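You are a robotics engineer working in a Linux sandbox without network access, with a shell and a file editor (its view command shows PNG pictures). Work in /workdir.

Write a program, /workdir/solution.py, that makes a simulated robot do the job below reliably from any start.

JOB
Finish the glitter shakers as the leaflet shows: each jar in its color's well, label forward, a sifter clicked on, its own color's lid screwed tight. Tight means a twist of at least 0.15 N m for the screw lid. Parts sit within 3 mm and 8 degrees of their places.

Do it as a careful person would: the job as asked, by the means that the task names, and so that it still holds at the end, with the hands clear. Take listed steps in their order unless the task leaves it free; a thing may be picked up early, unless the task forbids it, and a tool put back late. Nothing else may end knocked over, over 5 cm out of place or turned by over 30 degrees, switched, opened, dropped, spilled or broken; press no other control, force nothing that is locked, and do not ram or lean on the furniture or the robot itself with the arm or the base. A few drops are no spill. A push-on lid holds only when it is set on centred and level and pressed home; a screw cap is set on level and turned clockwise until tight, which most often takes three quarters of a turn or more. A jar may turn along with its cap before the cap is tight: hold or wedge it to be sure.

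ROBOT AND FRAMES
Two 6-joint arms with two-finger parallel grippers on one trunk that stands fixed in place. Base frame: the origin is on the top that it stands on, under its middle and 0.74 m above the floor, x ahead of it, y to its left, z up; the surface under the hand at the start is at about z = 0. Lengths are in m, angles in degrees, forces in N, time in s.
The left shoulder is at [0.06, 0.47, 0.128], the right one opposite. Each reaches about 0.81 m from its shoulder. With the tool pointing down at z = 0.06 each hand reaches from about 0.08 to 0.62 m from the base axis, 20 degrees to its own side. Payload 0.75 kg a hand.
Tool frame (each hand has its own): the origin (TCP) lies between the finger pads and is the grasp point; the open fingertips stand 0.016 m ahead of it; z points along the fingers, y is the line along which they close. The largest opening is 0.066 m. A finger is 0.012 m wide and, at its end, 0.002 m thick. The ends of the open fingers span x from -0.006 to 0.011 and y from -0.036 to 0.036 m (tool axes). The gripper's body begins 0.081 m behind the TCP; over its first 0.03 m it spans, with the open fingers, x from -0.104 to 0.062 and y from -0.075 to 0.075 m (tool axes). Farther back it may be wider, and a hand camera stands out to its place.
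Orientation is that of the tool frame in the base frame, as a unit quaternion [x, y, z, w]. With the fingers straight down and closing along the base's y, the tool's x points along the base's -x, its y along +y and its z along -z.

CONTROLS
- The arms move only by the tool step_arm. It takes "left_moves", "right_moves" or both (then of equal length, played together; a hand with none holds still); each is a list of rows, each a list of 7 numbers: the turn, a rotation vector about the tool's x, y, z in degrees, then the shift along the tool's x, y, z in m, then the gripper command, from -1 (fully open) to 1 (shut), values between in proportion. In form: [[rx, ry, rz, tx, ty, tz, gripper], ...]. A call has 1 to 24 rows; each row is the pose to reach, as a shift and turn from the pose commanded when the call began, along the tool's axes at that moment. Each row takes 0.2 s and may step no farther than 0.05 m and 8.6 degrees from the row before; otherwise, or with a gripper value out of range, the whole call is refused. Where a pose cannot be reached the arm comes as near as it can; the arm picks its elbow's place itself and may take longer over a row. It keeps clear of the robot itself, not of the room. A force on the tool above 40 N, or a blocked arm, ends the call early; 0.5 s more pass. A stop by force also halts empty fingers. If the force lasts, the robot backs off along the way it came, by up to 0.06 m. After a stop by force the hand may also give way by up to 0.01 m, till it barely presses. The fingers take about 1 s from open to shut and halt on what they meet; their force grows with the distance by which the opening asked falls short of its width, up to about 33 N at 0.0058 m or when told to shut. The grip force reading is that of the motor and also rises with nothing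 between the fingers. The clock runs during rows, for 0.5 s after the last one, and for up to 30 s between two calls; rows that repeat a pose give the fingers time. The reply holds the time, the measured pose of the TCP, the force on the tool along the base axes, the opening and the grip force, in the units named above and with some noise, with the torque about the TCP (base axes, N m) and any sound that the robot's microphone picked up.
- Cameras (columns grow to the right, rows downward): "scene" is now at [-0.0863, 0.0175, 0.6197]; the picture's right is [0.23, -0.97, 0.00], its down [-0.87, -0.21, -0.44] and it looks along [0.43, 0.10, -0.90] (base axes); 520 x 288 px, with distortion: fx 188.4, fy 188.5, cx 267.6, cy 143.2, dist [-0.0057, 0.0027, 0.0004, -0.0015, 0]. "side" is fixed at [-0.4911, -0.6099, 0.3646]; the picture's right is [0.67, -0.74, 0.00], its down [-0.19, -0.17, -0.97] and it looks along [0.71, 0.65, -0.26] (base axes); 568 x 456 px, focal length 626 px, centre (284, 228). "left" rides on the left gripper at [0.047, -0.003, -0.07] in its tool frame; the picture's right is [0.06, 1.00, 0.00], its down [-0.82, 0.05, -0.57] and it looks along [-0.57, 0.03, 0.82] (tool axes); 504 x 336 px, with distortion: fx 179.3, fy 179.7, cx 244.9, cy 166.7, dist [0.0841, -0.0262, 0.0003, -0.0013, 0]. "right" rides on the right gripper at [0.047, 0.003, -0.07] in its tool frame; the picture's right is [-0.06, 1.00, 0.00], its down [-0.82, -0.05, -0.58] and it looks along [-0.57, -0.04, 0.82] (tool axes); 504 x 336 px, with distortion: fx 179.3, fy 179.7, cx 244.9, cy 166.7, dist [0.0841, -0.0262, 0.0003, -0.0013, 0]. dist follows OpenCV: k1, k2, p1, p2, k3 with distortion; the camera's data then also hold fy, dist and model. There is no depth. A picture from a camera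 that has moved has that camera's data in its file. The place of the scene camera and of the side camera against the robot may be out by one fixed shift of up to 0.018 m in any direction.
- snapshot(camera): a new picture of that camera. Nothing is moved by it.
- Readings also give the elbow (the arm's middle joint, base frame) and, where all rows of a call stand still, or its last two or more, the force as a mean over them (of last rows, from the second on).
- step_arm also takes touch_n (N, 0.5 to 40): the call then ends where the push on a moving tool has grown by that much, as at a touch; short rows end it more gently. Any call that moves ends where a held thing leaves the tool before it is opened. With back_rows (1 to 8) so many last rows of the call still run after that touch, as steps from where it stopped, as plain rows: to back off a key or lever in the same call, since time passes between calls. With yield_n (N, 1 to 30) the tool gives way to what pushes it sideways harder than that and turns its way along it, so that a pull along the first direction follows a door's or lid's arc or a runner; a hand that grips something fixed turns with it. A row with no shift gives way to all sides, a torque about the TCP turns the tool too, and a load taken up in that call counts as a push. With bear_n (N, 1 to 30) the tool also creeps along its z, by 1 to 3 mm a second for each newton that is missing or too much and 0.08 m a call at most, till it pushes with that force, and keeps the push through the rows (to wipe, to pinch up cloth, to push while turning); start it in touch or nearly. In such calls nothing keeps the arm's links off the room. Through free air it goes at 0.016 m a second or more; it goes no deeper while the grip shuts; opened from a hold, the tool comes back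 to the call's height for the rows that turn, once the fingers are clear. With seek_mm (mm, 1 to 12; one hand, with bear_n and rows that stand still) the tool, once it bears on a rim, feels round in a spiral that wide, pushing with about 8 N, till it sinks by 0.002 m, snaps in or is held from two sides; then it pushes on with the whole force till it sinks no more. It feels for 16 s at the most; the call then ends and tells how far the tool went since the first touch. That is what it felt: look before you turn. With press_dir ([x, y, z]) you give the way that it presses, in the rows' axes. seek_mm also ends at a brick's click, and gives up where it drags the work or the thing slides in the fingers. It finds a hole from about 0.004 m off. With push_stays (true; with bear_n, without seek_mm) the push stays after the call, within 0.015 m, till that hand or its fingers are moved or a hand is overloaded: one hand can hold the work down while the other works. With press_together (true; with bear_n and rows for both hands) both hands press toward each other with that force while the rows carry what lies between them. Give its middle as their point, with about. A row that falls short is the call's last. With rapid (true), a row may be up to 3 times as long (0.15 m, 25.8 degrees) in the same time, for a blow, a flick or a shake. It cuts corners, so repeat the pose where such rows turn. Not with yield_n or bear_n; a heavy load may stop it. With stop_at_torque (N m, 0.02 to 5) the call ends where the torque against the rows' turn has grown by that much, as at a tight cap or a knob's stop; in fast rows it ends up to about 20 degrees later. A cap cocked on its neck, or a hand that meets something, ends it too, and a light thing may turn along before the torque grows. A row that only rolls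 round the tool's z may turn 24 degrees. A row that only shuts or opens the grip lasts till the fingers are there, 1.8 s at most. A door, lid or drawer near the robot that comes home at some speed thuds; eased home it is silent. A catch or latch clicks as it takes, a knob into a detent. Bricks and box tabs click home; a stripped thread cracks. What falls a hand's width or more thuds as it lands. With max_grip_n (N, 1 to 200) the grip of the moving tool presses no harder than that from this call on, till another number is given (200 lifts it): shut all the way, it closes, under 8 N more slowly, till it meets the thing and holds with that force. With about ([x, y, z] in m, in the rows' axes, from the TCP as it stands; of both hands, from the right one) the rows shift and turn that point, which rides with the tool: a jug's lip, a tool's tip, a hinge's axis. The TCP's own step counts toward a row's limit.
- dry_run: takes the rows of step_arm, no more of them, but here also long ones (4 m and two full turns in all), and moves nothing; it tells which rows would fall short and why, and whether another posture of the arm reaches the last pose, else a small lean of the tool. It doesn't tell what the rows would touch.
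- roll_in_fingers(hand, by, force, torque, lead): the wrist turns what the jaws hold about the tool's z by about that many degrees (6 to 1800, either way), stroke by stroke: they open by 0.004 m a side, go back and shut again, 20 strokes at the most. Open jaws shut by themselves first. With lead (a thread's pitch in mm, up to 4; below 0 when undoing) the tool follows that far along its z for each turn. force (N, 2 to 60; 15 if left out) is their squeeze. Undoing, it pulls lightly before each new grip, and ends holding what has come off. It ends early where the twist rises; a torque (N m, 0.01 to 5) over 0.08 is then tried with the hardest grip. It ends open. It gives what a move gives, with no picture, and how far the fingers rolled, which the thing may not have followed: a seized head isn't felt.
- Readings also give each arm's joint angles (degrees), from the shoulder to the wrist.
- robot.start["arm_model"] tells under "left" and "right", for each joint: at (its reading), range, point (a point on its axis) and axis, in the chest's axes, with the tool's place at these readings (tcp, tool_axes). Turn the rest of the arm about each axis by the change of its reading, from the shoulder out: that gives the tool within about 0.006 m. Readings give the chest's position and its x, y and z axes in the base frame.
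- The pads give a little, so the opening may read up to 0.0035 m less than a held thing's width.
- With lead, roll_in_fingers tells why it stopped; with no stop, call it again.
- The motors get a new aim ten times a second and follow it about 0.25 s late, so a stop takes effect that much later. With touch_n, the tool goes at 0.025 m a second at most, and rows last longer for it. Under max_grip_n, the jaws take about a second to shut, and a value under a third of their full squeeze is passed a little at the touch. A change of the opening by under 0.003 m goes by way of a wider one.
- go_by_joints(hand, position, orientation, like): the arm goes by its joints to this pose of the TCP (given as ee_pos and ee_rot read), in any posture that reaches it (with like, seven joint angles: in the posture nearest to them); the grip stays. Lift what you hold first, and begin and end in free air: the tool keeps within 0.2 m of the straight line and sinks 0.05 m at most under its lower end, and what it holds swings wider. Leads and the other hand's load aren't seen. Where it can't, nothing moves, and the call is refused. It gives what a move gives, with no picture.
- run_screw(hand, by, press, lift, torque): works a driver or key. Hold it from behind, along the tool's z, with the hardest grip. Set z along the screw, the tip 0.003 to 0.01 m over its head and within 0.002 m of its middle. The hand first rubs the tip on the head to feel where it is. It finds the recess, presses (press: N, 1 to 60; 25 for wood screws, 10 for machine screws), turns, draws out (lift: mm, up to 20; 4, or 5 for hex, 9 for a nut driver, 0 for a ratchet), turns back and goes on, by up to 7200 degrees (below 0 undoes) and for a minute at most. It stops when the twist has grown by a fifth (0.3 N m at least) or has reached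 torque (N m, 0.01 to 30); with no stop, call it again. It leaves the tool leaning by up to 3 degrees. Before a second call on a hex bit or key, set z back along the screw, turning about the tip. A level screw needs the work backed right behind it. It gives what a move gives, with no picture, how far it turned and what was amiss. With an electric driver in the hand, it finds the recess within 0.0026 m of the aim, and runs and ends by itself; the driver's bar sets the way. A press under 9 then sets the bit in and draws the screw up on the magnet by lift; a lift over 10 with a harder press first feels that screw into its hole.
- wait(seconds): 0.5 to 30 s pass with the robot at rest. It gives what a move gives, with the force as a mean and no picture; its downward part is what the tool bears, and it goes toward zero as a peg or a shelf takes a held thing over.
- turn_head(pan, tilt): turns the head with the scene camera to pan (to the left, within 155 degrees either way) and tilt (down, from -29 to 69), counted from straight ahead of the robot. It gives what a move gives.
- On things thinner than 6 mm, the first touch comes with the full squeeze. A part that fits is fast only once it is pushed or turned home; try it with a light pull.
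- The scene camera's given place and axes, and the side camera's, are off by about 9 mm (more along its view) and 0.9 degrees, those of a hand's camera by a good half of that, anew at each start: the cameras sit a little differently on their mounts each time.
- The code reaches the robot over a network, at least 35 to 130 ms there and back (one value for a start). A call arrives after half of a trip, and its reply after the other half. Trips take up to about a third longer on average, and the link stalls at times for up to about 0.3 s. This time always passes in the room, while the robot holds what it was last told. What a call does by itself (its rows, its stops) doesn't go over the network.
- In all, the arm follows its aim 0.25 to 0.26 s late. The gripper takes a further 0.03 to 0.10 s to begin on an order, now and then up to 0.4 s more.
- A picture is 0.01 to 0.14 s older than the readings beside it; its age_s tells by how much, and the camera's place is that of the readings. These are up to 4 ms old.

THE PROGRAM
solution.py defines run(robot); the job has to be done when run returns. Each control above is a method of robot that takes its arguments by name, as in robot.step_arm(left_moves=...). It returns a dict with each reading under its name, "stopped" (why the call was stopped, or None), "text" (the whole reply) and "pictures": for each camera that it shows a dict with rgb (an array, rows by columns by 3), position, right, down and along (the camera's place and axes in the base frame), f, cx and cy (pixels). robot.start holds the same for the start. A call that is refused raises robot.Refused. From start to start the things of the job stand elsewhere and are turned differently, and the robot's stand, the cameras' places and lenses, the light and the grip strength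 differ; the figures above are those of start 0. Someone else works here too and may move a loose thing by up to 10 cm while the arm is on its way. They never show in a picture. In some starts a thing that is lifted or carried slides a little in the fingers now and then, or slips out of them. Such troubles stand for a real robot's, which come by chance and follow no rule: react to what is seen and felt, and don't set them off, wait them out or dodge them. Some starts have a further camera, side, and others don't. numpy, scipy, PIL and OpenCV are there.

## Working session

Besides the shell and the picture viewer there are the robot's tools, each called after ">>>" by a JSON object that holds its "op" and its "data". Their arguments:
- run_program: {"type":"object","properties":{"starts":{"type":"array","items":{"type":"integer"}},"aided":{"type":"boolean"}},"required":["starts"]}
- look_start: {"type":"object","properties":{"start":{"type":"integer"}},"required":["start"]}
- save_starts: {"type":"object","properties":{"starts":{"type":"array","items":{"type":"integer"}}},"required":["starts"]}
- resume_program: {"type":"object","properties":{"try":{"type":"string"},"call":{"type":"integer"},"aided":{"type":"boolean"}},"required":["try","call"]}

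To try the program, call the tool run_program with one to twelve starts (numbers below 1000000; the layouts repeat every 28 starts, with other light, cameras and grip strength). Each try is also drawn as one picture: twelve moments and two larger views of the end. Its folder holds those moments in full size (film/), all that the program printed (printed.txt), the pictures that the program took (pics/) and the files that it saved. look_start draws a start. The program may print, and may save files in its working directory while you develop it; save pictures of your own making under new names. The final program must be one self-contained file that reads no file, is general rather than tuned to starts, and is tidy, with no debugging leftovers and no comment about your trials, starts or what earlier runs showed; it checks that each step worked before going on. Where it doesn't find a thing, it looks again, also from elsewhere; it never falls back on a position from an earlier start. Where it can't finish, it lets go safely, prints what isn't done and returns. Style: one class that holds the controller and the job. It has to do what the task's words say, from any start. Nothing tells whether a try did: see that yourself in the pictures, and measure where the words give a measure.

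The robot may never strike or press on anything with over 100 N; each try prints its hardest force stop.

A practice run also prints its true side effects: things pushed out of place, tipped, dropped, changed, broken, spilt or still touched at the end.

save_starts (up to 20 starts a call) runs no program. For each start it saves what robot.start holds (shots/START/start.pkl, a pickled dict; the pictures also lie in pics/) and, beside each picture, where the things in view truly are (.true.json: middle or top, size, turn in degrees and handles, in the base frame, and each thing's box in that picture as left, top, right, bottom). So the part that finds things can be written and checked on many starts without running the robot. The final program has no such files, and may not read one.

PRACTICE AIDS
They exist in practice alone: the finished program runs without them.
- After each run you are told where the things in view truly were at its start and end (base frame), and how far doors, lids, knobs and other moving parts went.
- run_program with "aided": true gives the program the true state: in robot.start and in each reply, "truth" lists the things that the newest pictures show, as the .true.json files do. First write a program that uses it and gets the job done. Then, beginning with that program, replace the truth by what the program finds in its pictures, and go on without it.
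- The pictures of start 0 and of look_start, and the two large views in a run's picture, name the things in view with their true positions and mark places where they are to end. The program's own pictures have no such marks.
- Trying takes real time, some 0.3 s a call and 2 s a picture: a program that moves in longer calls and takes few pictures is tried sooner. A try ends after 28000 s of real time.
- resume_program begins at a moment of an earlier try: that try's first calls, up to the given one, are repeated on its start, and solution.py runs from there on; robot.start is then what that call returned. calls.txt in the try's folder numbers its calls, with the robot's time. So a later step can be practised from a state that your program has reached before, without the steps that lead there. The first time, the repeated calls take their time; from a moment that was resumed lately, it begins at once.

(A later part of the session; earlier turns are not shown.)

>>> {"op": "run_program", "data": {"starts": [232,241,242,243,245,246,247,249,254,256,261,356], "aided": true}}

```text
start 232: the program ran to its end; ended at 1461 s after 1120 calls; force stops 0; side effects: none; picture: runs/025_start232/film.png
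truly, at the start (base frame, m): shaker caddy middle [0.33, 0.05, 0.019], turned -90.0 degrees; glitter jar middle [0.336, 0.5, 0.044], turned 82.0 degrees; glitter jar middle [0.474, 0.162, 0.044], turned 155.0 degrees; glitter jar middle [0.374, 0.307, 0.048], turned -37.0 degrees; glitter jar middle [0.194, 0.278, 0.044], turned 34.0 degrees; sifter middle [0.473, -0.055, 0.005], turned 171.0 degrees; screw lid middle [0.088, -0.275, 0.011], turned 51.0 degrees; sifter middle [0.168, -0.027, 0.005], turned -97.0 degrees; screw lid middle [0.286, -0.305, 0.015], turned 15.0 degrees; sifter middle [0.638, -0.209, 0.005], turned 74.0 degrees; screw lid middle [0.392, -0.214, 0.015], turned 13.0 degrees; sifter middle [0.414, -0.097, 0.005], turned -101.0 degrees; screw lid middle [0.256, -0.201, 0.015], turned 7.0 degrees; lid tray middle [0.365, -0.235, 0.005], turned -90.0 degrees; jar tray middle [0.36, 0.335, 0.005], turned -90.0 degrees; shaker leaflet middle [0.627, 0.061, 0.133], turned -90.0 degrees
truly, at the end (base frame, m): shaker caddy middle [0.331, 0.05, 0.019], turned -90.0 degrees; glitter jar middle [0.331, 0.158, 0.054], turned -92.0 degrees; glitter jar middle [0.331, 0.086, 0.054], turned -91.0 degrees; glitter jar middle [0.33, 0.013, 0.054], turned -92.0 degrees; glitter jar middle [0.33, -0.058, 0.054], turned -93.0 degrees; sifter middle [0.331, 0.086, 0.094], turned -150.0 degrees; screw lid middle [0.331, 0.158, 0.091], turned -127.0 degrees; sifter middle [0.33, -0.058, 0.094], turned -110.0 degrees; screw lid middle [0.331, 0.086, 0.091], turned -140.0 degrees; sifter middle [0.331, 0.158, 0.094], turned -54.0 degrees; screw lid middle [0.33, 0.013, 0.091], turned -49.0 degrees; sifter middle [0.33, 0.013, 0.094], turned 104.0 degrees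; screw lid middle [0.33, -0.058, 0.091], turned -144.0 degrees; purple sock middle [0.283, -0.79, 0.004], its own corners (two of the hem, then the upper outer ends) [[0.382, -0.683, 0.005], [0.228, -0.752, 0.005], [0.218, -0.927, 0.006], [0.275, -0.927, 0.007]], the middle of its top edge [0.301, -0.767, 0.001], 100% lying open; purple sock middle [0.063, -0.79, 0.004], its own corners (two of the hem, then the upper outer ends) [[0.162, -0.683, 0.005], [0.008, -0.752, 0.005], [-0.002, -0.927, 0.006], [0.055, -0.927, 0.007]], the middle of its top edge [0.081, -0.767, 0.001], 100% lying open; teal t-shirt middle [0.443, -0.471, 0.032], its own corners (two of the hem, then the upper outer ends) [[0.364, -0.475, 0.001], [0.436, -0.467, 0.001], [0.492, -0.569, 0.001], [0.388, -0.394, 0.001]], the middle of its top edge [0.527, -0.493, 0.005], 20% lying open
12 home; #374 the sifter isn't where it was

start 241: the program ran to its end; ended at 1274 s after 993 calls; force stops 0; side effects: none; picture: runs/025_start241/film.png
truly, at the start (base frame, m): shaker caddy middle [0.306, -0.047, 0.019], turned -92.0 degrees; glitter jar middle [0.299, 0.202, 0.048], turned -73.0 degrees; glitter jar middle [0.222, 0.153, 0.044], turned 2.0 degrees; glitter jar middle [0.207, 0.059, 0.044], turned -127.0 degrees; glitter jar middle [0.397, 0.081, 0.044], turned 103.0 degrees; sifter middle [0.078, -0.221, 0.005], turned -136.0 degrees; screw lid middle [0.414, -0.039, 0.011], turned 146.0 degrees; sifter middle [0.183, -0.458, 0.005], turned 179.0 degrees; screw lid middle [0.39, -0.4, 0.015], turned -73.0 degrees; sifter middle [0.15, -0.113, 0.005], turned 29.0 degrees; screw lid middle [0.315, -0.312, 0.015], turned 172.0 degrees; sifter middle [0.399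, -0.332, 0.009], turned 167.0 degrees; screw lid middle [0.471, -0.125, 0.011], turned 110.0 degrees; lid tray middle [0.365, -0.335, 0.005], turned -90.0 degrees; jar tray middle [0.36, 0.235, 0.005], turned -90.0 degrees; shaker leaflet middle [0.623, -0.059, 0.133], turned -90.0 degrees
truly, at the end (base frame, m): shaker caddy middle [0.306, -0.047, 0.019], turned -92.0 degrees; glitter jar middle [0.31, 0.06, 0.054], turned -92.0 degrees; glitter jar middle [0.307, -0.011, 0.054], turned -94.0 degrees; glitter jar middle [0.305, -0.083, 0.054], turned -95.0 degrees; glitter jar middle [0.303, -0.155, 0.054], turned -95.0 degrees; sifter middle [0.305, -0.083, 0.094], turned -167.0 degrees; screw lid middle [0.31, 0.06, 0.091], turned 15.0 degrees; sifter middle [0.31, 0.06, 0.094], turned -83.0 degrees; screw lid middle [0.307, -0.011, 0.091], turned 105.0 degrees; sifter middle [0.307, -0.011, 0.094], turned 13.0 degrees; screw lid middle [0.305, -0.083, 0.091], turned 14.0 degrees; sifter middle [0.303, -0.155, 0.094], turned -166.0 degrees; screw lid middle [0.303, -0.155, 0.091], turned -61.0 degrees; purple sock middle [0.063, -0.89, 0.004], its own corners (two of the hem, then the upper outer ends) [[0.162, -0.783, 0.005], [0.009, -0.852, 0.005], [-0.002, -1.027, 0.006], [0.055, -1.027, 0.007]], the middle of its top edge [0.081, -0.867, 0.001], 100% lying open; purple sock middle [0.283, -0.89, 0.004], its own corners (two of the hem, then the upper outer ends) [[0.382, -0.782, 0.005], [0.229, -0.852, 0.005], [0.218, -1.027, 0.006], [0.275, -1.027, 0.007]], the middle of its top edge [0.301, -0.867, 0.001], 100% lying open; teal t-shirt middle [0.443, -0.57, 0.032], its own corners (two of the hem, then the upper outer ends) [[0.364, -0.575, 0.001], [0.436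, -0.566, 0.001], [0.493, -0.669, 0.001], [0.388, -0.494, 0.001]], the middle of its top edge [0.527, -0.593, 0.005], 20% lying open
12 home;

start 242: the program ran to its end; ended at 1416 s after 1062 calls; force stops 0; side effects: none; picture: runs/025_start242/film.png
truly, at the start (base frame, m): shaker caddy middle [0.254, 0.083, 0.019], turned 168.0 degrees; glitter jar middle [0.221, 0.367, 0.044], turned 67.0 degrees; glitter jar middle [0.403, 0.278, 0.048], turned 49.0 degrees; glitter jar middle [0.521, 0.406, 0.044], turned -43.0 degrees; glitter jar middle [0.217, 0.205, 0.044], turned 109.0 degrees; sifter middle [0.437, -0.048, 0.005], turned 153.0 degrees; screw lid middle [0.163, -0.359, 0.011], turned -3.0 degrees; sifter middle [0.308, -0.31, 0.009], turned -110.0 degrees; screw lid middle [0.571, -0.281, 0.011], turned 55.0 degrees; sifter middle [0.147, -0.073, 0.005], turned 78.0 degrees; screw lid middle [0.275, -0.052, 0.011], turned 115.0 degrees; sifter middle [0.342, -0.079, 0.005], turned 86.0 degrees; screw lid middle [0.072, -0.16, 0.011], turned -12.0 degrees; lid tray middle [0.365, -0.235, 0.005], turned -90.0 degrees; jar tray middle [0.36, 0.335, 0.005], turned -90.0 degrees; shaker leaflet middle [0.613, 0.101, 0.133], turned -94.0 degrees
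truly, at the end (base frame, m): shaker caddy middle [0.254, 0.082, 0.019], turned 168.0 degrees; glitter jar middle [0.359, 0.059, 0.054], turned 165.0 degrees; glitter jar middle [0.289, 0.074, 0.054], turned 165.0 degrees; glitter jar middle [0.219, 0.089, 0.054], turned 166.0 degrees; glitter jar middle [0.148, 0.105, 0.054], turned 167.0 degrees; sifter middle [0.219, 0.089, 0.094], turned -125.0 degrees; screw lid middle [0.359, 0.059, 0.091], turned 166.0 degrees; sifter middle [0.289, 0.074, 0.094], turned -46.0 degrees; screw lid middle [0.289, 0.074, 0.091], turned -24.0 degrees; sifter middle [0.148, 0.105, 0.094], turned 89.0 degrees; screw lid middle [0.219, 0.089, 0.091], turned -66.0 degrees; sifter middle [0.359, 0.059, 0.094], turned 175.0 degrees; screw lid middle [0.148, 0.105, 0.091], turned 146.0 degrees; purple sock middle [0.063, -0.79, 0.004], its own corners (two of the hem, then the upper outer ends) [[0.162, -0.683, 0.005], [0.008, -0.752, 0.005], [-0.002, -0.927, 0.006], [0.055, -0.927, 0.007]], the middle of its top edge [0.081, -0.767, 0.001], 100% lying open; purple sock middle [0.283, -0.79, 0.004], its own corners (two of the hem, then the upper outer ends) [[0.382, -0.683, 0.005], [0.228, -0.752, 0.005], [0.218, -0.927, 0.006], [0.275, -0.927, 0.007]], the middle of its top edge [0.301, -0.767, 0.001], 100% lying open; teal t-shirt middle [0.443, -0.471, 0.032], its own corners (two of the hem, then the upper outer ends) [[0.364, -0.475, 0.001], [0.436, -0.467, 0.001], [0.492, -0.569, 0.001], [0.388, -0.394, 0.001]], the middle of its top edge [0.527, -0.493, 0.005], 20% lying open
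12 home;

start 243: the program ran to its end; ended at 1304 s after 1011 calls; force stops 0; side effects: none; picture: runs/025_start243/film.png
truly, at the start (base frame, m): shaker caddy middle [0.23, 0.05, 0.019], turned -90.0 degrees; glitter jar middle [0.472, 0.335, 0.044], turned -98.0 degrees; glitter jar middle [0.025, 0.258, 0.044], turned -125.0 degrees; glitter jar middle [0.364, 0.096, 0.044], turned 117.0 degrees; glitter jar middle [0.052, 0.169, 0.044], turned -88.0 degrees; sifter middle [0.099, -0.113, 0.005], turned -151.0 degrees; screw lid middle [0.022, -0.143, 0.011], turned 161.0 degrees; sifter middle [0.206, -0.259, 0.009], turned -102.0 degrees; screw lid middle [0.333, -0.049, 0.011], turned 177.0 degrees; sifter middle [0.318, -0.291, 0.009], turned 179.0 degrees; screw lid middle [0.066, 0.078, 0.011], turned -11.0 degrees; sifter middle [0.386, -0.313, 0.009], turned -63.0 degrees; screw lid middle [0.146, -0.044, 0.011], turned -100.0 degrees; shaker leaflet middle [0.524, 0.055, 0.133], turned -91.0 degrees; lid tray middle [0.265, -0.235, 0.005], turned -90.0 degrees; teal t-shirt middle [0.343, -0.471, 0.032], its own corners (two of the hem, then the upper outer ends) [[0.264, -0.475, 0.001], [0.336, -0.467, 0.001], [0.392, -0.569, 0.001], [0.288, -0.394, 0.001]], the middle of its top edge [0.427, -0.493, 0.005], 20% lying open
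truly, at the end (base frame, m): shaker caddy middle [0.23, 0.05, 0.019], turned -90.0 degrees; glitter jar middle [0.232, 0.157, 0.054], turned -90.0 degrees; glitter jar middle [0.23, 0.086, 0.054], turned -94.0 degrees; glitter jar middle [0.23, 0.014, 0.054], turned -93.0 degrees; glitter jar middle [0.23, -0.058, 0.054], turned -94.0 degrees; sifter middle [0.232, 0.157, 0.094], turned -153.0 degrees; screw lid middle [0.232, 0.157, 0.091], turned -27.0 degrees; screw lid middle [0.23, 0.086, 0.091], turned -36.0 degrees; sifter middle [0.23, 0.014, 0.094], turned -140.0 degrees; screw lid middle [0.23, 0.014, 0.091], turned 76.0 degrees; sifter middle [0.23, 0.086, 0.094], turned 147.0 degrees; screw lid middle [0.23, -0.058, 0.091], turned -48.0 degrees; purple sock middle [0.183, -0.79, 0.004], its own corners (two of the hem, then the upper outer ends) [[0.282, -0.683, 0.005], [0.128, -0.752, 0.005], [0.118, -0.927, 0.006], [0.175, -0.927, 0.007]], the middle of its top edge [0.201, -0.767, 0.001], 100% lying open; purple sock middle [-0.037, -0.79, 0.004], its own corners (two of the hem, then the upper outer ends) [[0.062, -0.683, 0.005], [-0.092, -0.752, 0.005], [-0.102, -0.927, 0.006], [-0.045, -0.927, 0.007]], the middle of its top edge [-0.019, -0.767, 0.001], 100% lying open; teal t-shirt middle [0.343, -0.471, 0.032], its own corners (two of the hem, then the upper outer ends) [[0.264, -0.475, 0.001], [0.336, -0.467, 0.001], [0.392, -0.569, 0.001], [0.288, -0.394, 0.001]], the middle of its top edge [0.427, -0.493, 0.005], 20% lying open
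12 home;

start 245: the program ran to its end; ended at 1674 s after 1208 calls; force stops 0; side effects: none; picture: runs/025_start245/film.png
truly, at the start (base frame, m): shaker caddy middle [0.2, 0.109, 0.019], turned 177.0 degrees; glitter jar middle [0.199, 0.248, 0.044], turned 119.0 degrees; glitter jar middle [0.397, 0.364, 0.044], turned 157.0 degrees; glitter jar middle [0.187, 0.567, 0.044], turned 47.0 degrees; glitter jar middle [0.25, 0.438, 0.048], turned 41.0 degrees; sifter middle [0.19, -0.222, 0.009], turned -1.0 degrees; screw lid middle [0.098, -0.17, 0.011], turned -35.0 degrees; sifter middle [0.288, -0.032, 0.005], turned 98.0 degrees; screw lid middle [0.001, -0.232, 0.011], turned 76.0 degrees; sifter middle [0.461, -0.245, 0.005], turned -52.0 degrees; screw lid middle [0.249, -0.234, 0.015], turned 80.0 degrees; sifter middle [0.357, -0.026, 0.005], turned -103.0 degrees; screw lid middle [0.16, -0.035, 0.011], turned 116.0 degrees; shaker leaflet middle [0.52, 0.1, 0.133], turned -90.0 degrees; lid tray middle [0.265, -0.185, 0.005], turned -90.0 degrees; jar tray middle [0.26, 0.385, 0.005], turned -90.0 degrees
truly, at the end (base frame, m): shaker caddy middle [0.2, 0.108, 0.019], turned 177.0 degrees; glitter jar middle [0.308, 0.102, 0.054], turned 173.0 degrees; glitter jar middle [0.236, 0.106, 0.054], turned 174.0 degrees; glitter jar middle [0.164, 0.11, 0.054], turned 173.0 degrees; glitter jar middle [0.092, 0.115, 0.054], turned 173.0 degrees; sifter middle [0.236, 0.106, 0.094], turned 176.0 degrees; screw lid middle [0.308, 0.102, 0.091], turned -151.0 degrees; sifter middle [0.164, 0.11, 0.094], turned 77.0 degrees; screw lid middle [0.236, 0.106, 0.091], turned -121.0 degrees; sifter middle [0.092, 0.115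, 0.094], turned -138.0 degrees; screw lid middle [0.164, 0.11, 0.091], turned -72.0 degrees; sifter middle [0.308, 0.102, 0.094], turned -109.0 degrees; screw lid middle [0.092, 0.115, 0.091], turned -86.0 degrees; purple sock middle [0.183, -0.74, 0.004], its own corners (two of the hem, then the upper outer ends) [[0.282, -0.633, 0.005], [0.128, -0.702, 0.005], [0.118, -0.877, 0.006], [0.175, -0.877, 0.007]], the middle of its top edge [0.201, -0.717, 0.001], 100% lying open; purple sock middle [-0.037, -0.74, 0.004], its own corners (two of the hem, then the upper outer ends) [[0.062, -0.633, 0.005], [-0.092, -0.702, 0.005], [-0.102, -0.877, 0.006], [-0.045, -0.877, 0.007]], the middle of its top edge [-0.019, -0.717, 0.001], 100% lying open; teal t-shirt middle [0.343, -0.421, 0.032], its own corners (two of the hem, then the upper outer ends) [[0.264, -0.425, 0.001], [0.336, -0.417, 0.001], [0.392, -0.519, 0.001], [0.288, -0.344, 0.001]], the middle of its top edge [0.427, -0.443, 0.005], 20% lying open
12 home; #193 the jar slipped out of the fingers; #757 the fingers met something on their way down to the sifter

start 246: the program ran to its end; ended at 1324 s after 1013 calls; force stops 0; side effects: none; picture: runs/025_start246/film.png
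truly, at the start (base frame, m): shaker caddy middle [0.282, 0.109, 0.019], turned -89.0 degrees; glitter jar middle [0.394, 0.143, 0.044], turned -53.0 degrees; glitter jar middle [0.168, 0.284, 0.044], turned 133.0 degrees; glitter jar middle [0.304, 0.426, 0.048], turned 120.0 degrees; glitter jar middle [0.068, 0.128, 0.044], turned -47.0 degrees; sifter middle [0.048, -0.152, 0.005], turned 61.0 degrees; screw lid middle [0.561, -0.178, 0.011], turned -100.0 degrees; sifter middle [0.192, 0.154, 0.005], turned 163.0 degrees; screw lid middle [0.12, -0.336, 0.011], turned 64.0 degrees; sifter middle [0.235, -0.116, 0.009], turned -66.0 degrees; screw lid middle [0.409, -0.176, 0.015], turned 78.0 degrees; sifter middle [0.376, 0.048, 0.005], turned -40.0 degrees; screw lid middle [0.15, -0.043, 0.011], turned -26.0 degrees; shaker leaflet middle [0.57, 0.1, 0.133], turned -90.0 degrees; lid tray middle [0.315, -0.185, 0.005], turned -90.0 degrees; jar tray middle [0.327, 0.416, 0.005], turned -81.0 degrees
truly, at the end (base frame, m): shaker caddy middle [0.282, 0.109, 0.019], turned -89.0 degrees; glitter jar middle [0.28, 0.216, 0.054], turned -92.0 degrees; glitter jar middle [0.281, 0.144, 0.054], turned -89.0 degrees; glitter jar middle [0.283, 0.073, 0.054], turned -91.0 degrees; glitter jar middle [0.285, 0.001, 0.054], turned -92.0 degrees; sifter middle [0.285, 0.001, 0.094], turned 28.0 degrees; screw lid middle [0.28, 0.216, 0.091], turned -113.0 degrees; sifter middle [0.283, 0.073, 0.094], turned -120.0 degrees; screw lid middle [0.281, 0.144, 0.091], turned -76.0 degrees; sifter middle [0.28, 0.216, 0.094], turned -19.0 degrees; screw lid middle [0.283, 0.073, 0.091], turned -47.0 degrees; sifter middle [0.281, 0.144, 0.094], turned -57.0 degrees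; screw lid middle [0.285, 0.001, 0.091], turned 136.0 degrees; purple sock middle [0.233, -0.74, 0.004], its own corners (two of the hem, then the upper outer ends) [[0.332, -0.633, 0.005], [0.178, -0.702, 0.005], [0.168, -0.877, 0.006], [0.225, -0.877, 0.007]], the middle of its top edge [0.251, -0.717, 0.001], 100% lying open; purple sock middle [0.013, -0.74, 0.004], its own corners (two of the hem, then the upper outer ends) [[0.112, -0.633, 0.005], [-0.042, -0.702, 0.005], [-0.052, -0.877, 0.006], [0.005, -0.877, 0.007]], the middle of its top edge [0.031, -0.717, 0.001], 100% lying open; jar tray middle [0.327, 0.416, 0.005], turned -81.0 degrees
12 home;

start 247: the program ran to its end; ended at 1424 s after 1117 calls; force stops 0; side effects: none; picture: runs/025_start247/film.png
truly, at the start (base frame, m): shaker caddy middle [0.194, 0.105, 0.019], turned 2.0 degrees; glitter jar middle [0.168, 0.379, 0.044], turned -51.0 degrees; glitter jar middle [0.278, 0.325, 0.048], turned 107.0 degrees; glitter jar middle [0.352, 0.37, 0.048], turned 13.0 degrees; glitter jar middle [0.223, 0.504, 0.044], turned -63.0 degrees; sifter middle [0.247, 0.0, 0.005], turned -84.0 degrees; screw lid middle [0.383, -0.022, 0.011], turned 135.0 degrees; sifter middle [0.361, -0.217, 0.009], turned -21.0 degrees; screw lid middle [0.433, -0.247, 0.015], turned -88.0 degrees; sifter middle [0.547, -0.255, 0.005], turned 119.0 degrees; screw lid middle [0.027, -0.178, 0.011], turned -3.0 degrees; sifter middle [0.128, -0.13, 0.005], turned -36.0 degrees; screw lid middle [0.259, -0.098, 0.011], turned 11.0 degrees; teal t-shirt middle [0.393, -0.471, 0.032], its own corners (two of the hem, then the upper outer ends) [[0.314, -0.475, 0.001], [0.386, -0.467,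 0.001], [0.442, -0.569, 0.001], [0.338, -0.394, 0.001]], the middle of its top edge [0.477, -0.493, 0.005], 20% lying open; jar tray middle [0.31, 0.335, 0.005], turned -90.0 degrees; shaker leaflet middle [0.549, 0.093, 0.133], turned -90.0 degrees
truly, at the end (base frame, m): shaker caddy middle [0.194, 0.104, 0.019], turned 2.0 degrees; glitter jar middle [0.086, 0.101, 0.054], turned -3.0 degrees; glitter jar middle [0.158, 0.104, 0.054], turned 1.0 degrees; glitter jar middle [0.23, 0.105, 0.054], turned -1.0 degrees; glitter jar middle [0.302, 0.107, 0.054], turned -2.0 degrees; sifter middle [0.23, 0.105, 0.094], turned -86.0 degrees; screw lid middle [0.086, 0.101, 0.091], turned -56.0 degrees; sifter middle [0.086, 0.101, 0.094], turned -132.0 degrees; screw lid middle [0.158, 0.104, 0.091], turned 119.0 degrees; sifter middle [0.158, 0.104, 0.094], turned 148.0 degrees; screw lid middle [0.23, 0.105, 0.091], turned 143.0 degrees; sifter middle [0.302, 0.107, 0.094], turned -61.0 degrees; screw lid middle [0.302, 0.107, 0.091], turned -154.0 degrees; purple sock middle [0.233, -0.79, 0.004], its own corners (two of the hem, then the upper outer ends) [[0.332, -0.683, 0.005], [0.178, -0.752, 0.005], [0.168, -0.927, 0.006], [0.225, -0.927, 0.007]], the middle of its top edge [0.251, -0.767, 0.001], 100% lying open; purple sock middle [0.013, -0.79, 0.004], its own corners (two of the hem, then the upper outer ends) [[0.112, -0.683, 0.005], [-0.042, -0.752, 0.005], [-0.052, -0.927, 0.006], [0.005, -0.927, 0.007]], the middle of its top edge [0.031, -0.767, 0.001], 100% lying open; teal t-shirt middle [0.393, -0.471, 0.032], its own corners (two of the hem, then the upper outer ends) [[0.314, -0.475, 0.001], [0.386, -0.467, 0.001], [0.442, -0.569, 0.001], [0.338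, -0.394, 0.001]], the middle of its top edge [0.477, -0.493, 0.005], 20% lying open
12 home;

start 249: the program ran to its end; ended at 1258 s after 968 calls; force stops 0; side effects: none; picture: runs/025_start249/film.png
truly, at the start (base frame, m): shaker caddy middle [0.33, -0.066, 0.019], turned -92.0 degrees; glitter jar middle [0.185, 0.279, 0.044], turned -52.0 degrees; glitter jar middle [0.431, 0.035, 0.044], turned 50.0 degrees; glitter jar middle [0.523, 0.35, 0.044], turned 178.0 degrees; glitter jar middle [0.224, -0.055, 0.044], turned 31.0 degrees; sifter middle [0.352, -0.287, 0.009], turned 72.0 degrees; screw lid middle [0.085, -0.231, 0.011], turned -154.0 degrees; sifter middle [0.463, -0.034, 0.005], turned 7.0 degrees; screw lid middle [0.474, -0.408, 0.015], turned 164.0 degrees; sifter middle [0.151, -0.165, 0.005], turned -10.0 degrees; screw lid middle [0.272, -0.499, 0.011], turned -71.0 degrees; sifter middle [0.125, -0.361, 0.005], turned -60.0 degrees; screw lid middle [0.468, -0.204, 0.011], turned 61.0 degrees; jar tray middle [0.363, 0.225, 0.005], turned -89.0 degrees; lid tray middle [0.365, -0.335, 0.005], turned -90.0 degrees; shaker leaflet middle [0.623, -0.091, 0.133], turned -90.0 degrees
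truly, at the end (base frame, m): shaker caddy middle [0.331, -0.066, 0.019], turned -93.0 degrees; glitter jar middle [0.335, 0.043, 0.054], turned -93.0 degrees; glitter jar middle [0.332, -0.03, 0.054], turned -96.0 degrees; glitter jar middle [0.329, -0.102, 0.054], turned -95.0 degrees; glitter jar middle [0.327, -0.173, 0.054], turned -94.0 degrees; sifter middle [0.329, -0.102, 0.094], turned 100.0 degrees; screw lid middle [0.335, 0.043, 0.091], turned 14.0 degrees; sifter middle [0.332, -0.03, 0.094], turned 154.0 degrees; screw lid middle [0.332, -0.03, 0.091], turned 101.0 degrees; sifter middle [0.327, -0.173, 0.094], turned -41.0 degrees; screw lid middle [0.329, -0.102, 0.091], turned -178.0 degrees; sifter middle [0.335, 0.043, 0.094], turned -25.0 degrees; screw lid middle [0.327, -0.173, 0.091], turned -150.0 degrees; purple sock middle [0.063, -0.89, 0.004], its own corners (two of the hem, then the upper outer ends) [[0.162, -0.783, 0.005], [0.009, -0.852, 0.005], [-0.002, -1.027, 0.006], [0.055, -1.027, 0.007]], the middle of its top edge [0.081, -0.867, 0.001], 100% lying open; purple sock middle [0.283, -0.89, 0.004], its own corners (two of the hem, then the upper outer ends) [[0.382, -0.782, 0.005], [0.229, -0.852, 0.005], [0.218, -1.027, 0.006], [0.275, -1.027, 0.007]], the middle of its top edge [0.301, -0.867, 0.001], 100% lying open; teal t-shirt middle [0.443, -0.57, 0.032], its own corners (two of the hem, then the upper outer ends) [[0.364, -0.575, 0.001], [0.436, -0.566, 0.001], [0.493, -0.669, 0.001], [0.388, -0.494, 0.001]], the middle of its top edge [0.527, -0.593, 0.005], 20% lying open
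12 home;

start 254: the program ran to its end; ended at 803 s after 565 calls; force stops 0; side effects: none; picture: runs/025_start254/film.png
truly, at the start (base frame, m): shaker caddy middle [0.295, -0.052, 0.019], turned 1.0 degrees; glitter jar middle [0.315, 0.291, 0.048], turned 89.0 degrees; glitter jar middle [0.169, 0.248, 0.044], turned -105.0 degrees; glitter jar middle [0.445, 0.105, 0.044], turned -176.0 degrees; glitter jar middle [0.505, 0.377, 0.044], turned 67.0 degrees; sifter middle [0.241, -0.216, 0.009], turned 132.0 degrees; screw lid middle [0.083, -0.125, 0.011], turned 151.0 degrees; sifter middle [0.276, 0.135, 0.005], turned -35.0 degrees; screw lid middle [0.163, -0.181, 0.011], turned -95.0 degrees; sifter middle [0.451, -0.31, 0.009], turned -113.0 degrees; screw lid middle [0.326, -0.206, 0.015], turned 121.0 degrees; sifter middle [0.458, -0.243, 0.009], turned -76.0 degrees; screw lid middle [0.634, -0.279, 0.011], turned 158.0 degrees; teal t-shirt middle [0.443, -0.471, 0.032], its own corners (two of the hem, then the upper outer ends) [[0.364, -0.475, 0.001], [0.436, -0.467, 0.001], [0.492, -0.569, 0.001], [0.388, -0.394, 0.001]], the middle of its top edge [0.527, -0.493, 0.005], 20% lying open; lid tray middle [0.365, -0.235, 0.005], turned -90.0 degrees; shaker leaflet middle [0.62, 0.045, 0.133], turned -90.0 degrees
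truly, at the end (base frame, m): shaker caddy middle [0.295, -0.052, 0.019], turned 1.0 degrees; glitter jar middle [0.188, -0.054, 0.054], turned 0.0 degrees; glitter jar middle [0.169, 0.248, 0.044], turned -105.0 degrees; glitter jar middle [0.331, -0.052, 0.054], turned 4.0 degrees; glitter jar middle [0.404, -0.05, 0.054], turned 1.0 degrees; sifter middle [0.241, -0.216, 0.009], turned 132.0 degrees; screw lid middle [0.083, -0.125, 0.011], turned 151.0 degrees; sifter middle [0.276, 0.135, 0.005], turned -35.0 degrees; screw lid middle [0.163, -0.181, 0.011], turned -95.0 degrees; sifter middle [0.451, -0.31, 0.009], turned -113.0 degrees; screw lid middle [0.326, -0.206, 0.015], turned 121.0 degrees; sifter middle [0.458, -0.243, 0.009], turned -76.0 degrees; screw lid middle [0.634, -0.279, 0.011], turned 158.0 degrees; jar tray middle [0.352, 0.326, 0.005], turned -90.0 degrees; purple sock middle [0.063, -0.79, 0.004], its own corners (two of the hem, then the upper outer ends) [[0.162, -0.683, 0.005], [0.008, -0.752, 0.005], [-0.002, -0.927, 0.006], [0.055, -0.927, 0.007]], the middle of its top edge [0.081, -0.767, 0.001], 100% lying open; shaker leaflet middle [0.62, 0.045, 0.133], turned -90.0 degrees
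Traceback (most recent call last):
  File "solution.py", line 2129, in work
    self.recover(last)
    ~~~~~~~~~~~~^^^^^^
  File "solution.py", line 2221, in recover
    if len(s.notes) > MOST_TROUBLES: raise SystemError('too many troubles')
                                     ^^^^^^^^^^^^^^^^^^^^^^^^^^^^^^^^^^^^^^
SystemError: too many troubles
3 home; #141 the jar isn't where it was; #428 no hand could get at the jar; #452 no hand could get at the jar; #472 no hand could get at the jar; #491 no hand could get at the jar; #510 no hand could get at the jar; #528 no hand could get at the jar; #547 no hand could get at the jar; #565 no hand could get at the jar

start 256: the program ran to its end; ended at 1456 s after 1119 calls; force stops 0; side effects: none; picture: runs/025_start256/film.png
truly, at the start (base frame, m): shaker caddy middle [0.294, 0.071, 0.019], turned 50.0 degrees; glitter jar middle [0.398, 0.5, 0.044], turned -180.0 degrees; glitter jar middle [0.435, 0.266, 0.048], turned -55.0 degrees; glitter jar middle [0.45, 0.371, 0.048], turned -176.0 degrees; glitter jar middle [0.233, 0.332, 0.044], turned 160.0 degrees; sifter middle [0.391, -0.163, 0.009], turned -56.0 degrees; screw lid middle [0.359, -0.242, 0.015], turned -91.0 degrees; sifter middle [0.244, -0.298, 0.009], turned -8.0 degrees; screw lid middle [0.471, 0.084, 0.011], turned -28.0 degrees; sifter middle [0.118, -0.208, 0.005], turned 139.0 degrees; screw lid middle [0.469, -0.086, 0.011], turned 55.0 degrees; sifter middle [0.573, -0.313, 0.005], turned 157.0 degrees; screw lid middle [0.436, -0.266, 0.015], turned 44.0 degrees; lid tray middle [0.365, -0.235, 0.005], turned -90.0 degrees; shaker leaflet middle [0.62, 0.05, 0.133], turned -90.0 degrees; teal t-shirt middle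 [0.443, -0.47, 0.032], its own corners (two of the hem, then the upper outer ends) [[0.364, -0.475, 0.001], [0.436, -0.466, 0.001], [0.493, -0.569, 0.001], [0.388, -0.394, 0.001]], the middle of its top edge [0.527, -0.493, 0.005], 20% lying open
truly, at the end (base frame, m): shaker caddy middle [0.295, 0.07, 0.019], turned 50.0 degrees; glitter jar middle [0.226, -0.013, 0.054], turned 47.0 degrees; glitter jar middle [0.273, 0.042, 0.054], turned 48.0 degrees; glitter jar middle [0.318, 0.098, 0.054], turned 47.0 degrees; glitter jar middle [0.364, 0.153, 0.054], turned 48.0 degrees; sifter middle [0.273, 0.042, 0.094], turned 17.0 degrees; screw lid middle [0.226, -0.013, 0.091], turned 116.0 degrees; sifter middle [0.364, 0.153, 0.094], turned 108.0 degrees; screw lid middle [0.273, 0.042, 0.091], turned 133.0 degrees; sifter middle [0.226, -0.013, 0.094], turned 153.0 degrees; screw lid middle [0.318, 0.098, 0.091], turned -70.0 degrees; sifter middle [0.318, 0.098, 0.094], turned 23.0 degrees; screw lid middle [0.364, 0.153, 0.091], turned -72.0 degrees; purple sock middle [0.063, -0.79, 0.004], its own corners (two of the hem, then the upper outer ends) [[0.162, -0.683, 0.005], [0.009, -0.752, 0.005], [-0.002, -0.927, 0.006], [0.055, -0.927, 0.007]], the middle of its top edge [0.081, -0.767, 0.001], 100% lying open; purple sock middle [0.283, -0.79, 0.004], its own corners (two of the hem, then the upper outer ends) [[0.382, -0.682, 0.005], [0.229, -0.752, 0.005], [0.218, -0.927, 0.006], [0.275, -0.927, 0.007]], the middle of its top edge [0.301, -0.767, 0.001], 100% lying open
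12 home; #342 the sifter slipped out of the fingers; #554 the sifter isn't where it was

start 261: the program ran to its end; ended at 1751 s after 1271 calls; force stops 0; side effects: none; picture: runs/025_start261/film.png
truly, at the start (base frame, m): shaker caddy middle [0.244, 0.133, 0.019], turned 156.0 degrees; glitter jar middle [0.222, 0.439, 0.053], turned 3.0 degrees; glitter jar middle [0.264, 0.458, 0.048], turned 8.0 degrees; glitter jar middle [0.299, 0.358, 0.048], turned -149.0 degrees; glitter jar middle [0.435, 0.302, 0.044], turned -15.0 degrees; sifter middle [0.405, -0.033, 0.005], turned 39.0 degrees; screw lid middle [0.205, -0.345, 0.011], turned 178.0 degrees; sifter middle [0.428, -0.207, 0.009], turned 86.0 degrees; screw lid middle [0.323, -0.027, 0.011], turned 112.0 degrees; sifter middle [0.519, -0.253, 0.005], turned 111.0 degrees; screw lid middle [0.271, -0.182, 0.015], turned -6.0 degrees; sifter middle [0.297, -0.119, 0.009], turned -109.0 degrees; screw lid middle [0.344, -0.192, 0.015], turned 99.0 degrees; lid tray middle [0.315, -0.185, 0.005], turned -90.0 degrees; shaker leaflet middle [0.57, 0.1, 0.133], turned -90.0 degrees; teal t-shirt middle [0.393, -0.421, 0.032], its own corners (two of the hem, then the upper outer ends) [[0.314, -0.425, 0.001], [0.386, -0.417, 0.001], [0.442, -0.519, 0.001], [0.338, -0.344, 0.001]], the middle of its top edge [0.477, -0.443, 0.005], 20% lying open
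truly, at the end (base frame, m): shaker caddy middle [0.244, 0.133, 0.019], turned 156.0 degrees; glitter jar middle [0.343, 0.089, 0.054], turned 154.0 degrees; glitter jar middle [0.277, 0.118, 0.054], turned 153.0 degrees; glitter jar middle [0.211, 0.147, 0.054], turned 153.0 degrees; glitter jar middle [0.146, 0.176, 0.054], turned 152.0 degrees; sifter middle [0.211, 0.147, 0.094], turned 58.0 degrees; screw lid middle [0.343, 0.089, 0.091], turned 38.0 degrees; sifter middle [0.277, 0.118, 0.094], turned 142.0 degrees; screw lid middle [0.277, 0.118, 0.091], turned -71.0 degrees; sifter middle [0.343, 0.089, 0.094], turned 48.0 degrees; screw lid middle [0.211, 0.147, 0.091], turned -158.0 degrees; sifter middle [0.146, 0.176, 0.094], turned -128.0 degrees; screw lid middle [0.146, 0.176, 0.091], turned -69.0 degrees; purple sock middle [0.233, -0.74, 0.004], its own corners (two of the hem, then the upper outer ends) [[0.332, -0.633, 0.005], [0.178, -0.702, 0.005], [0.168, -0.877, 0.006], [0.225, -0.877, 0.007]], the middle of its top edge [0.251, -0.717, 0.001], 100% lying open; purple sock middle [0.013, -0.74, 0.004], its own corners (two of the hem, then the upper outer ends) [[0.112, -0.633, 0.005], [-0.042, -0.702, 0.005], [-0.052, -0.877, 0.006], [0.005, -0.877, 0.007]], the middle of its top edge [0.031, -0.717, 0.001], 100% lying open
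12 home; #145 the jar isn't where it was; #327 the jar isn't where it was; #617 the sifter isn't where it was

start 356: the program ran to its end; ended at 1906 s after 1380 calls; force stops 0; side effects: none; picture: runs/025_start356/film.png
truly, at the start (base frame, m): shaker caddy middle [0.191, 0.147, 0.019], turned -178.0 degrees; glitter jar middle [0.308, 0.394, 0.048], turned 162.0 degrees; glitter jar middle [0.413, 0.171, 0.044], turned 70.0 degrees; glitter jar middle [0.42, 0.299, 0.048], turned 88.0 degrees; glitter jar middle [0.406, 0.016, 0.044], turned 83.0 degrees; sifter middle [0.468, 0.026, 0.005], turned -72.0 degrees; screw lid middle [0.222, -0.107, 0.011], turned -145.0 degrees; sifter middle [0.465, -0.076, 0.005], turned 18.0 degrees; screw lid middle [0.557, -0.237, 0.011], turned 110.0 degrees; sifter middle [0.163, 0.049, 0.005], turned -68.0 degrees; screw lid middle [0.276, -0.211, 0.015], turned 5.0 degrees; sifter middle [0.222, -0.192, 0.01], turned 0.0 degrees; screw lid middle [0.292, -0.049, 0.011], turned 95.0 degrees; jar tray middle [0.36, 0.36, 0.005], turned -97.0 degrees; lid tray middle [0.365, -0.235, 0.005], turned -90.0 degrees; shaker leaflet middle [0.627, 0.055, 0.133], turned -90.0 degrees
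truly, at the end (base frame, m): shaker caddy middle [0.191, 0.146, 0.019], turned -178.0 degrees; glitter jar middle [0.3, 0.149, 0.054], turned 179.0 degrees; glitter jar middle [0.227, 0.147, 0.054], turned 178.0 degrees; glitter jar middle [0.156, 0.145, 0.054], turned 179.0 degrees; glitter jar middle [0.083, 0.143, 0.054], turned 178.0 degrees; sifter middle [0.227, 0.147, 0.094], turned -81.0 degrees; screw lid middle [0.3, 0.149, 0.091], turned 44.0 degrees; sifter middle [0.083, 0.143, 0.094], turned 19.0 degrees; screw lid middle [0.227, 0.147, 0.091], turned -1.0 degrees; sifter middle [0.156, 0.145, 0.094], turned -70.0 degrees; screw lid middle [0.156, 0.145, 0.091], turned -149.0 degrees; sifter middle [0.3, 0.149, 0.094], turned 103.0 degrees; screw lid middle [0.083, 0.143, 0.091], turned -119.0 degrees; purple sock middle [0.063, -0.79, 0.004], its own corners (two of the hem, then the upper outer ends) [[0.162, -0.683, 0.005], [0.008, -0.752, 0.005], [-0.002, -0.927, 0.006], [0.055, -0.927, 0.007]], the middle of its top edge [0.081, -0.767, 0.001], 100% lying open; purple sock middle [0.283, -0.79, 0.004], its own corners (two of the hem, then the upper outer ends) [[0.382, -0.683, 0.005], [0.228, -0.752, 0.005], [0.218, -0.927, 0.006], [0.275, -0.927, 0.007]], the middle of its top edge [0.301, -0.767, 0.001], 100% lying open; teal t-shirt middle [0.443, -0.471, 0.032], its own corners (two of the hem, then the upper outer ends) [[0.364, -0.475, 0.001], [0.436, -0.467, 0.001], [0.492, -0.569, 0.001], [0.388, -0.394, 0.001]], the middle of its top edge [0.527, -0.493, 0.005], 20% lying open
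12 home; #260 the jar slipped out of the fingers; #505 a sifter sticks on a tray's rim; #651 the sifter slipped out of the fingers; #653 the left arm was stopped: stopped (left hand): the held thing left the tool; the commanded pose is now the measured one; #801 the sifter had to be worked off a tray's rim
```

```bash
cd /workdir; ls; ls runs | tail -15; wc -c parts/*.py; grep -v '^TRUE' runs/025_start254/out.txt | head -c 9000
```

```text
dev
parts
parts_011
parts_015
parts_016
parts_017
parts_022
parts_024
parts_025
pics
runs
shots
solution.py
start0
tmp
024_start239
024_start296
024_start328
025_start232
025_start241
025_start242
025_start243
025_start245
025_start246
025_start247
025_start249
025_start254
025_start256
025_start261
025_start356
  5489 parts/p0_head.py
 10034 parts/p1_geom.py
 13510 parts/p2_vision.py
  6674 parts/p3_find.py
 20500 parts/p4_core.py
 11894 parts/p5_survey.py
 16552 parts/p6_plan.py
  7519 parts/p7_look.py
 15384 parts/p8_steps.py
  6879 parts/p9_job.py
114435 total
#136 182s survey [True, True] cad(299,-50) tra(371,-233) tra(354,331) lea(625,50) jarpi(317,295) jargr(449,109) sif(457,-307) jarpu(508,382) sif(464,-240) lidgr(331,-204) sif(246,-214) lidwh(168,-180) sif(279,137) jarwh(575,230) lidpu(641,-276) lidpi(87,-124) heaps 6
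#136 182s LABEL jarwh [ 0.    0.   -0.16  0.  ]
#141 214s   locate jarwh False 0.24 [0. 0. 0.] z 0.0
Trying again, as the jar isn't where it was.
#141 214s TROUBLE the jar isn't where it was
#160 240s   locate cad True 0.99 [-0.3  -0.29 -0.14] z 0.1
#160 240s   locate tra True 0.91 [-0.32 -0.53  0.08] z -0.0
#160 240s   locate tra True 0.98 [0.25 0.28 0.15] z 0.0
#160 240s   stock 4 jarpi(317,296) jargr(448,109) sif(457,-307) jarpu(507,383) sif(464,-240) lidgr(332,-203) sif(246,-214) lidwh(168,-179) sif(278,137) jarwh(575,230) lidpu(641,-275) lidpi(87,-123)
#160 240s TAKE jarpi left for 0 gap 58 h 54.0 pitch 0 [316.51 295.53   4.25]
#165 251s   locate jarpi True 0.71 [ 1.1  -0.73  0.49] z 4.7
#170 256s   lower [21.  1.] off [0.19 0.19 2.07] Fz 1.5 
#184 271s   shut True 40.3 gf 24
#185 272s DELIVER 0
#189 278s   load  [-0.06  0.22  0.05]
#189 278s   locate cad True 0.94 [0.5  0.52 0.05] z 0.2
#193 282s   load  [-0.49  0.3   0.46]
#215 305s   TRUE jar left off [ 1.   -0.87] gap 1 tilt 1 yaw -2 load [-0.49  0.3   0.46]
#216 306s   lower [-3.] off [-0.56  0.6  -1.94] Fz 1.2 
#217 306s   lower [-6.] off [-1.06  0.48 -5.14] Fz -0.2 
#223 312s   lower [-13. -21. -30.] off [ -0.89   0.59 -26.72] Fz 7.4 
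#226 316s TAKE jargr left for 2 gap 58 h 54.0 pitch 0 [448.23 108.96  -0.29]
#230 323s   locate jargr True 0.77 [0.32 0.45 0.47] z 0.2
#238 332s   lower [21.  1.] off [-0.41  0.26  2.73] Fz 1.9 
#242 336s   shut True 40.3 gf 24
#243 337s DELIVER 2
#243 337s STAND jargr [105.  30.   0.]
#247 344s   load  [-0.3   0.19 -1.48]
#253 349s   lower [26. 18. 10.  4. -2.] off [-0.79  0.54  0.72] Fz 9.5 
#256 353s TAKE jargr right for 2 gap 58 h 54.0 pitch 0 [105.  30.   0.]
#264 375s   locate jargr True 0.72 [ 1.33 -1.05 -0.35] z -0.4
#268 379s   lower [21.  1.] off [-0.14  0.43  2.28] Fz 1.3 
#286 398s   shut True 40.9 gf 24
#287 399s DELIVER 2
#291 408s   load  [ 0.2  -0.09 -0.76]
#291 408s   locate cad True 0.96 [-0.31 -0.56  0.  ] z 0.1
#295 412s   load  [-0.86 -0.02  0.69]
#306 423s   TRUE jar right off [1.   0.64] gap 4 tilt 1 yaw 3 load [-0.86 -0.02  0.69]
#310 428s   lower [-3.] off [-1.06 -0.22 -2.07] Fz 0.7 
#314 432s   lower [-6.] off [-0.15  0.18 -5.49] Fz 0.8 
#320 438s   lower [-13. -21. -30.] off [ -0.27   0.06 -27.31] Fz 7.1 
#323 441s TAKE jarpu left for 3 gap 58 h 54.0 pitch 0 [506.92 383.51   0.16]
#330 459s   locate jarpu True 0.75 [-0.08  0.05 -0.21] z -0.1
#336 466s   lower [21.  1.] off [-0.3  -0.18  1.28] Fz 0.1 
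#340 470s   shut True 40.3 gf 24
#341 471s DELIVER 3
#341 471s STAND jarpu [105.  45.   0.]
#346 480s   load  [-0.22  0.06 -0.96]
#352 485s   lower [26. 18. 10.  4. -2.] off [-1.33  0.51  1.13] Fz 12.2 
#355 488s TAKE jarpu right for 3 gap 58 h 54.0 pitch 0 [105.  45.   0.]
#363 510s   locate jarpu True 0.76 [ 0.41 -1.36  0.19] z 0.2
#371 519s   lower [21.  1.] off [-0.14 -0.38  1.91] Fz 2.5 
#375 523s   shut True 40.3 gf 23
#376 524s DELIVER 3
#379 529s   load  [-0.2  -0.18  0.34]
#379 529s   locate cad True 0.94 [-0.06 -0.64  0.02] z 0.1
#382 532s   load  [ 0.26 -0.06 -0.12]
#399 550s   TRUE jar right off [-1.02  1.87] gap 5 tilt 0 yaw 0 load [ 0.26 -0.06 -0.12]
#405 556s   lower [-3.] off [ 0.36 -0.95 -0.51] Fz -0.6 
#412 564s   lower [-6.] off [ 0.27 -1.26 -3.82] Fz -0.6 
#425 577s   lower [-13. -21. -30.] off [  0.72  -1.16 -28.34] Fz 1.4 
Trying again, as no hand could get at the jar.
#428 580s TROUBLE no hand could get at the jar
#452 621s   locate cad True 0.98 [ 0.23  0.6  -0.03] z 0.1
#452 621s   locate tra True 0.90 [0.77 0.39 0.  ] z 0.0
#452 621s   locate tra True 0.97 [-0.12 -0.47 -0.03] z -0.0
#452 621s   stock 4 sif(457,-307) sif(463,-240) lidgr(331,-203) sif(246,-214) lidwh(168,-179) sif(278,138) jarwh(575,230) lidpu(640,-275) lidpi(87,-123)
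Trying again, as no hand could get at the jar.
#452 621s TROUBLE no hand could get at the jar
#472 654s   locate tra True 0.92 [ 0.02 -0.27 -0.  ] z -0.0
#472 654s   locate tra True 0.98 [-0.11  0.39  0.01] z -0.0
#472 654s   stock 4 sif(457,-307) sif(463,-240) lidgr(331,-203) sif(246,-214) lidwh(168,-179) sif(279,137) jarwh(575,230) lidpu(640,-275) lidpi(87,-123)
Trying again, as no hand could get at the jar.
#472 654s TROUBLE no hand could get at the jar
#491 684s   locate tra True 0.90 [-0.24 -0.12  0.  ] z -0.0
#491 684s   locate tra True 0.98 [ 0.01 -0.44 -0.  ] z -0.0
#491 684s   stock 4 sif(457,-307) sif(463,-240) lidgr(331,-203) sif(246,-214) lidwh(168,-179) sif(278,137) jarwh(575,230) lidpu(640,-275) lidpi(87,-123)
Trying again, as no hand could get at the jar.
#491 684s TROUBLE no hand could get at the jar
#510 714s   locate cad True 0.98 [-0.1   0.26 -0.  ] z 0.1
#510 714s   locate tra True 0.90 [-0.82  0.82 -0.01] z -0.0
#510 714s   locate tra True 0.99 [-0.31 -0.22  0.01] z -0.0
#510 714s   stock 4 sif(457,-307) sif(464,-240) lidgr(331,-203) sif(246,-214) lidwh(168,-179) sif(278,138) jarwh(575,230) lidpu(640,-275) lidpi(87,-123)
Trying again, as no hand could get at the jar.
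#510 714s TROUBLE no hand could get at the jar
#528 744s   locate tra True 0.87 [ 0.13 -1.46  0.01] z 0.0
#528 744s   locate tra True 0.99 [ 0.24  0.3  -0.01] z -0.0
#528 744s   stock 4 sif(457,-307) sif(464,-240) lidgr(331,-203) sif(246,-214) lidwh(168,-179) sif(278,137) jarwh(575,230) lidpu(640,-275) lidpi(87,-123)
Trying again, as no hand could get at the jar.
#528 744s TROUBLE no hand could get at the jar
#547 774s   locate cad True 0.95 [-0.51 -0.57  0.  ] z 0.1
#547 774s   locate tra True 0.90 [ 0.19  0.55 -0.01] z -0.0
#547 774s   locate tra True 0.99 [-0.24 -0.02 -0.  ] z -0.0
#547 774s   stock 4 sif(457,-307) sif(464,-240) lidgr(331,-203) sif(246,-214) lidwh(168,-179) sif(278,137) jarwh(575,230) lidpu(640,-275) lidpi(87,-123)
Trying again, as no hand could get at the jar.
#547 774s TROUBLE no hand could get at the jar
#565 803s   locate tra True 0.90 [-0.1  -0.14  0.  ] z 0.0
#565 803s   locate tra True 0.98 [ 0.23 -0.03  0.  ] z -0.0
#565 803s   stock 4 sif(457,-307) sif(464,-240) lidgr(331,-203) sif(246,-214) lidwh(168,-179) sif(277,137) jarwh(575,230) lidpu(640,-275) lidpi(87,-123)
Trying again, as no hand could get at the jar.
#565 803s TROUBLE no hand could get at the jar
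Traceback (most recent call last):
  File "solution.py", line 2233, in run
    try: main(J)
         ~~~~^^^
  File "solution.py", line 2228, in main
    J.work(); J.finish()
    ~~~~~~^^
  File "solution.py", line 2129, in work
    self.recover(last)
    ~~~~~~~~~~~~^^^^^^
  File "solution.py", line 2221, in recover
    if len(s.notes) > MOST_TROUBLES: raise SystemError('too many troubles')
                                     ^^^^^^^^^^^^^^^^^^^^^^^^^^^^^^^^^^^^^^
SystemError: too many troubles
```

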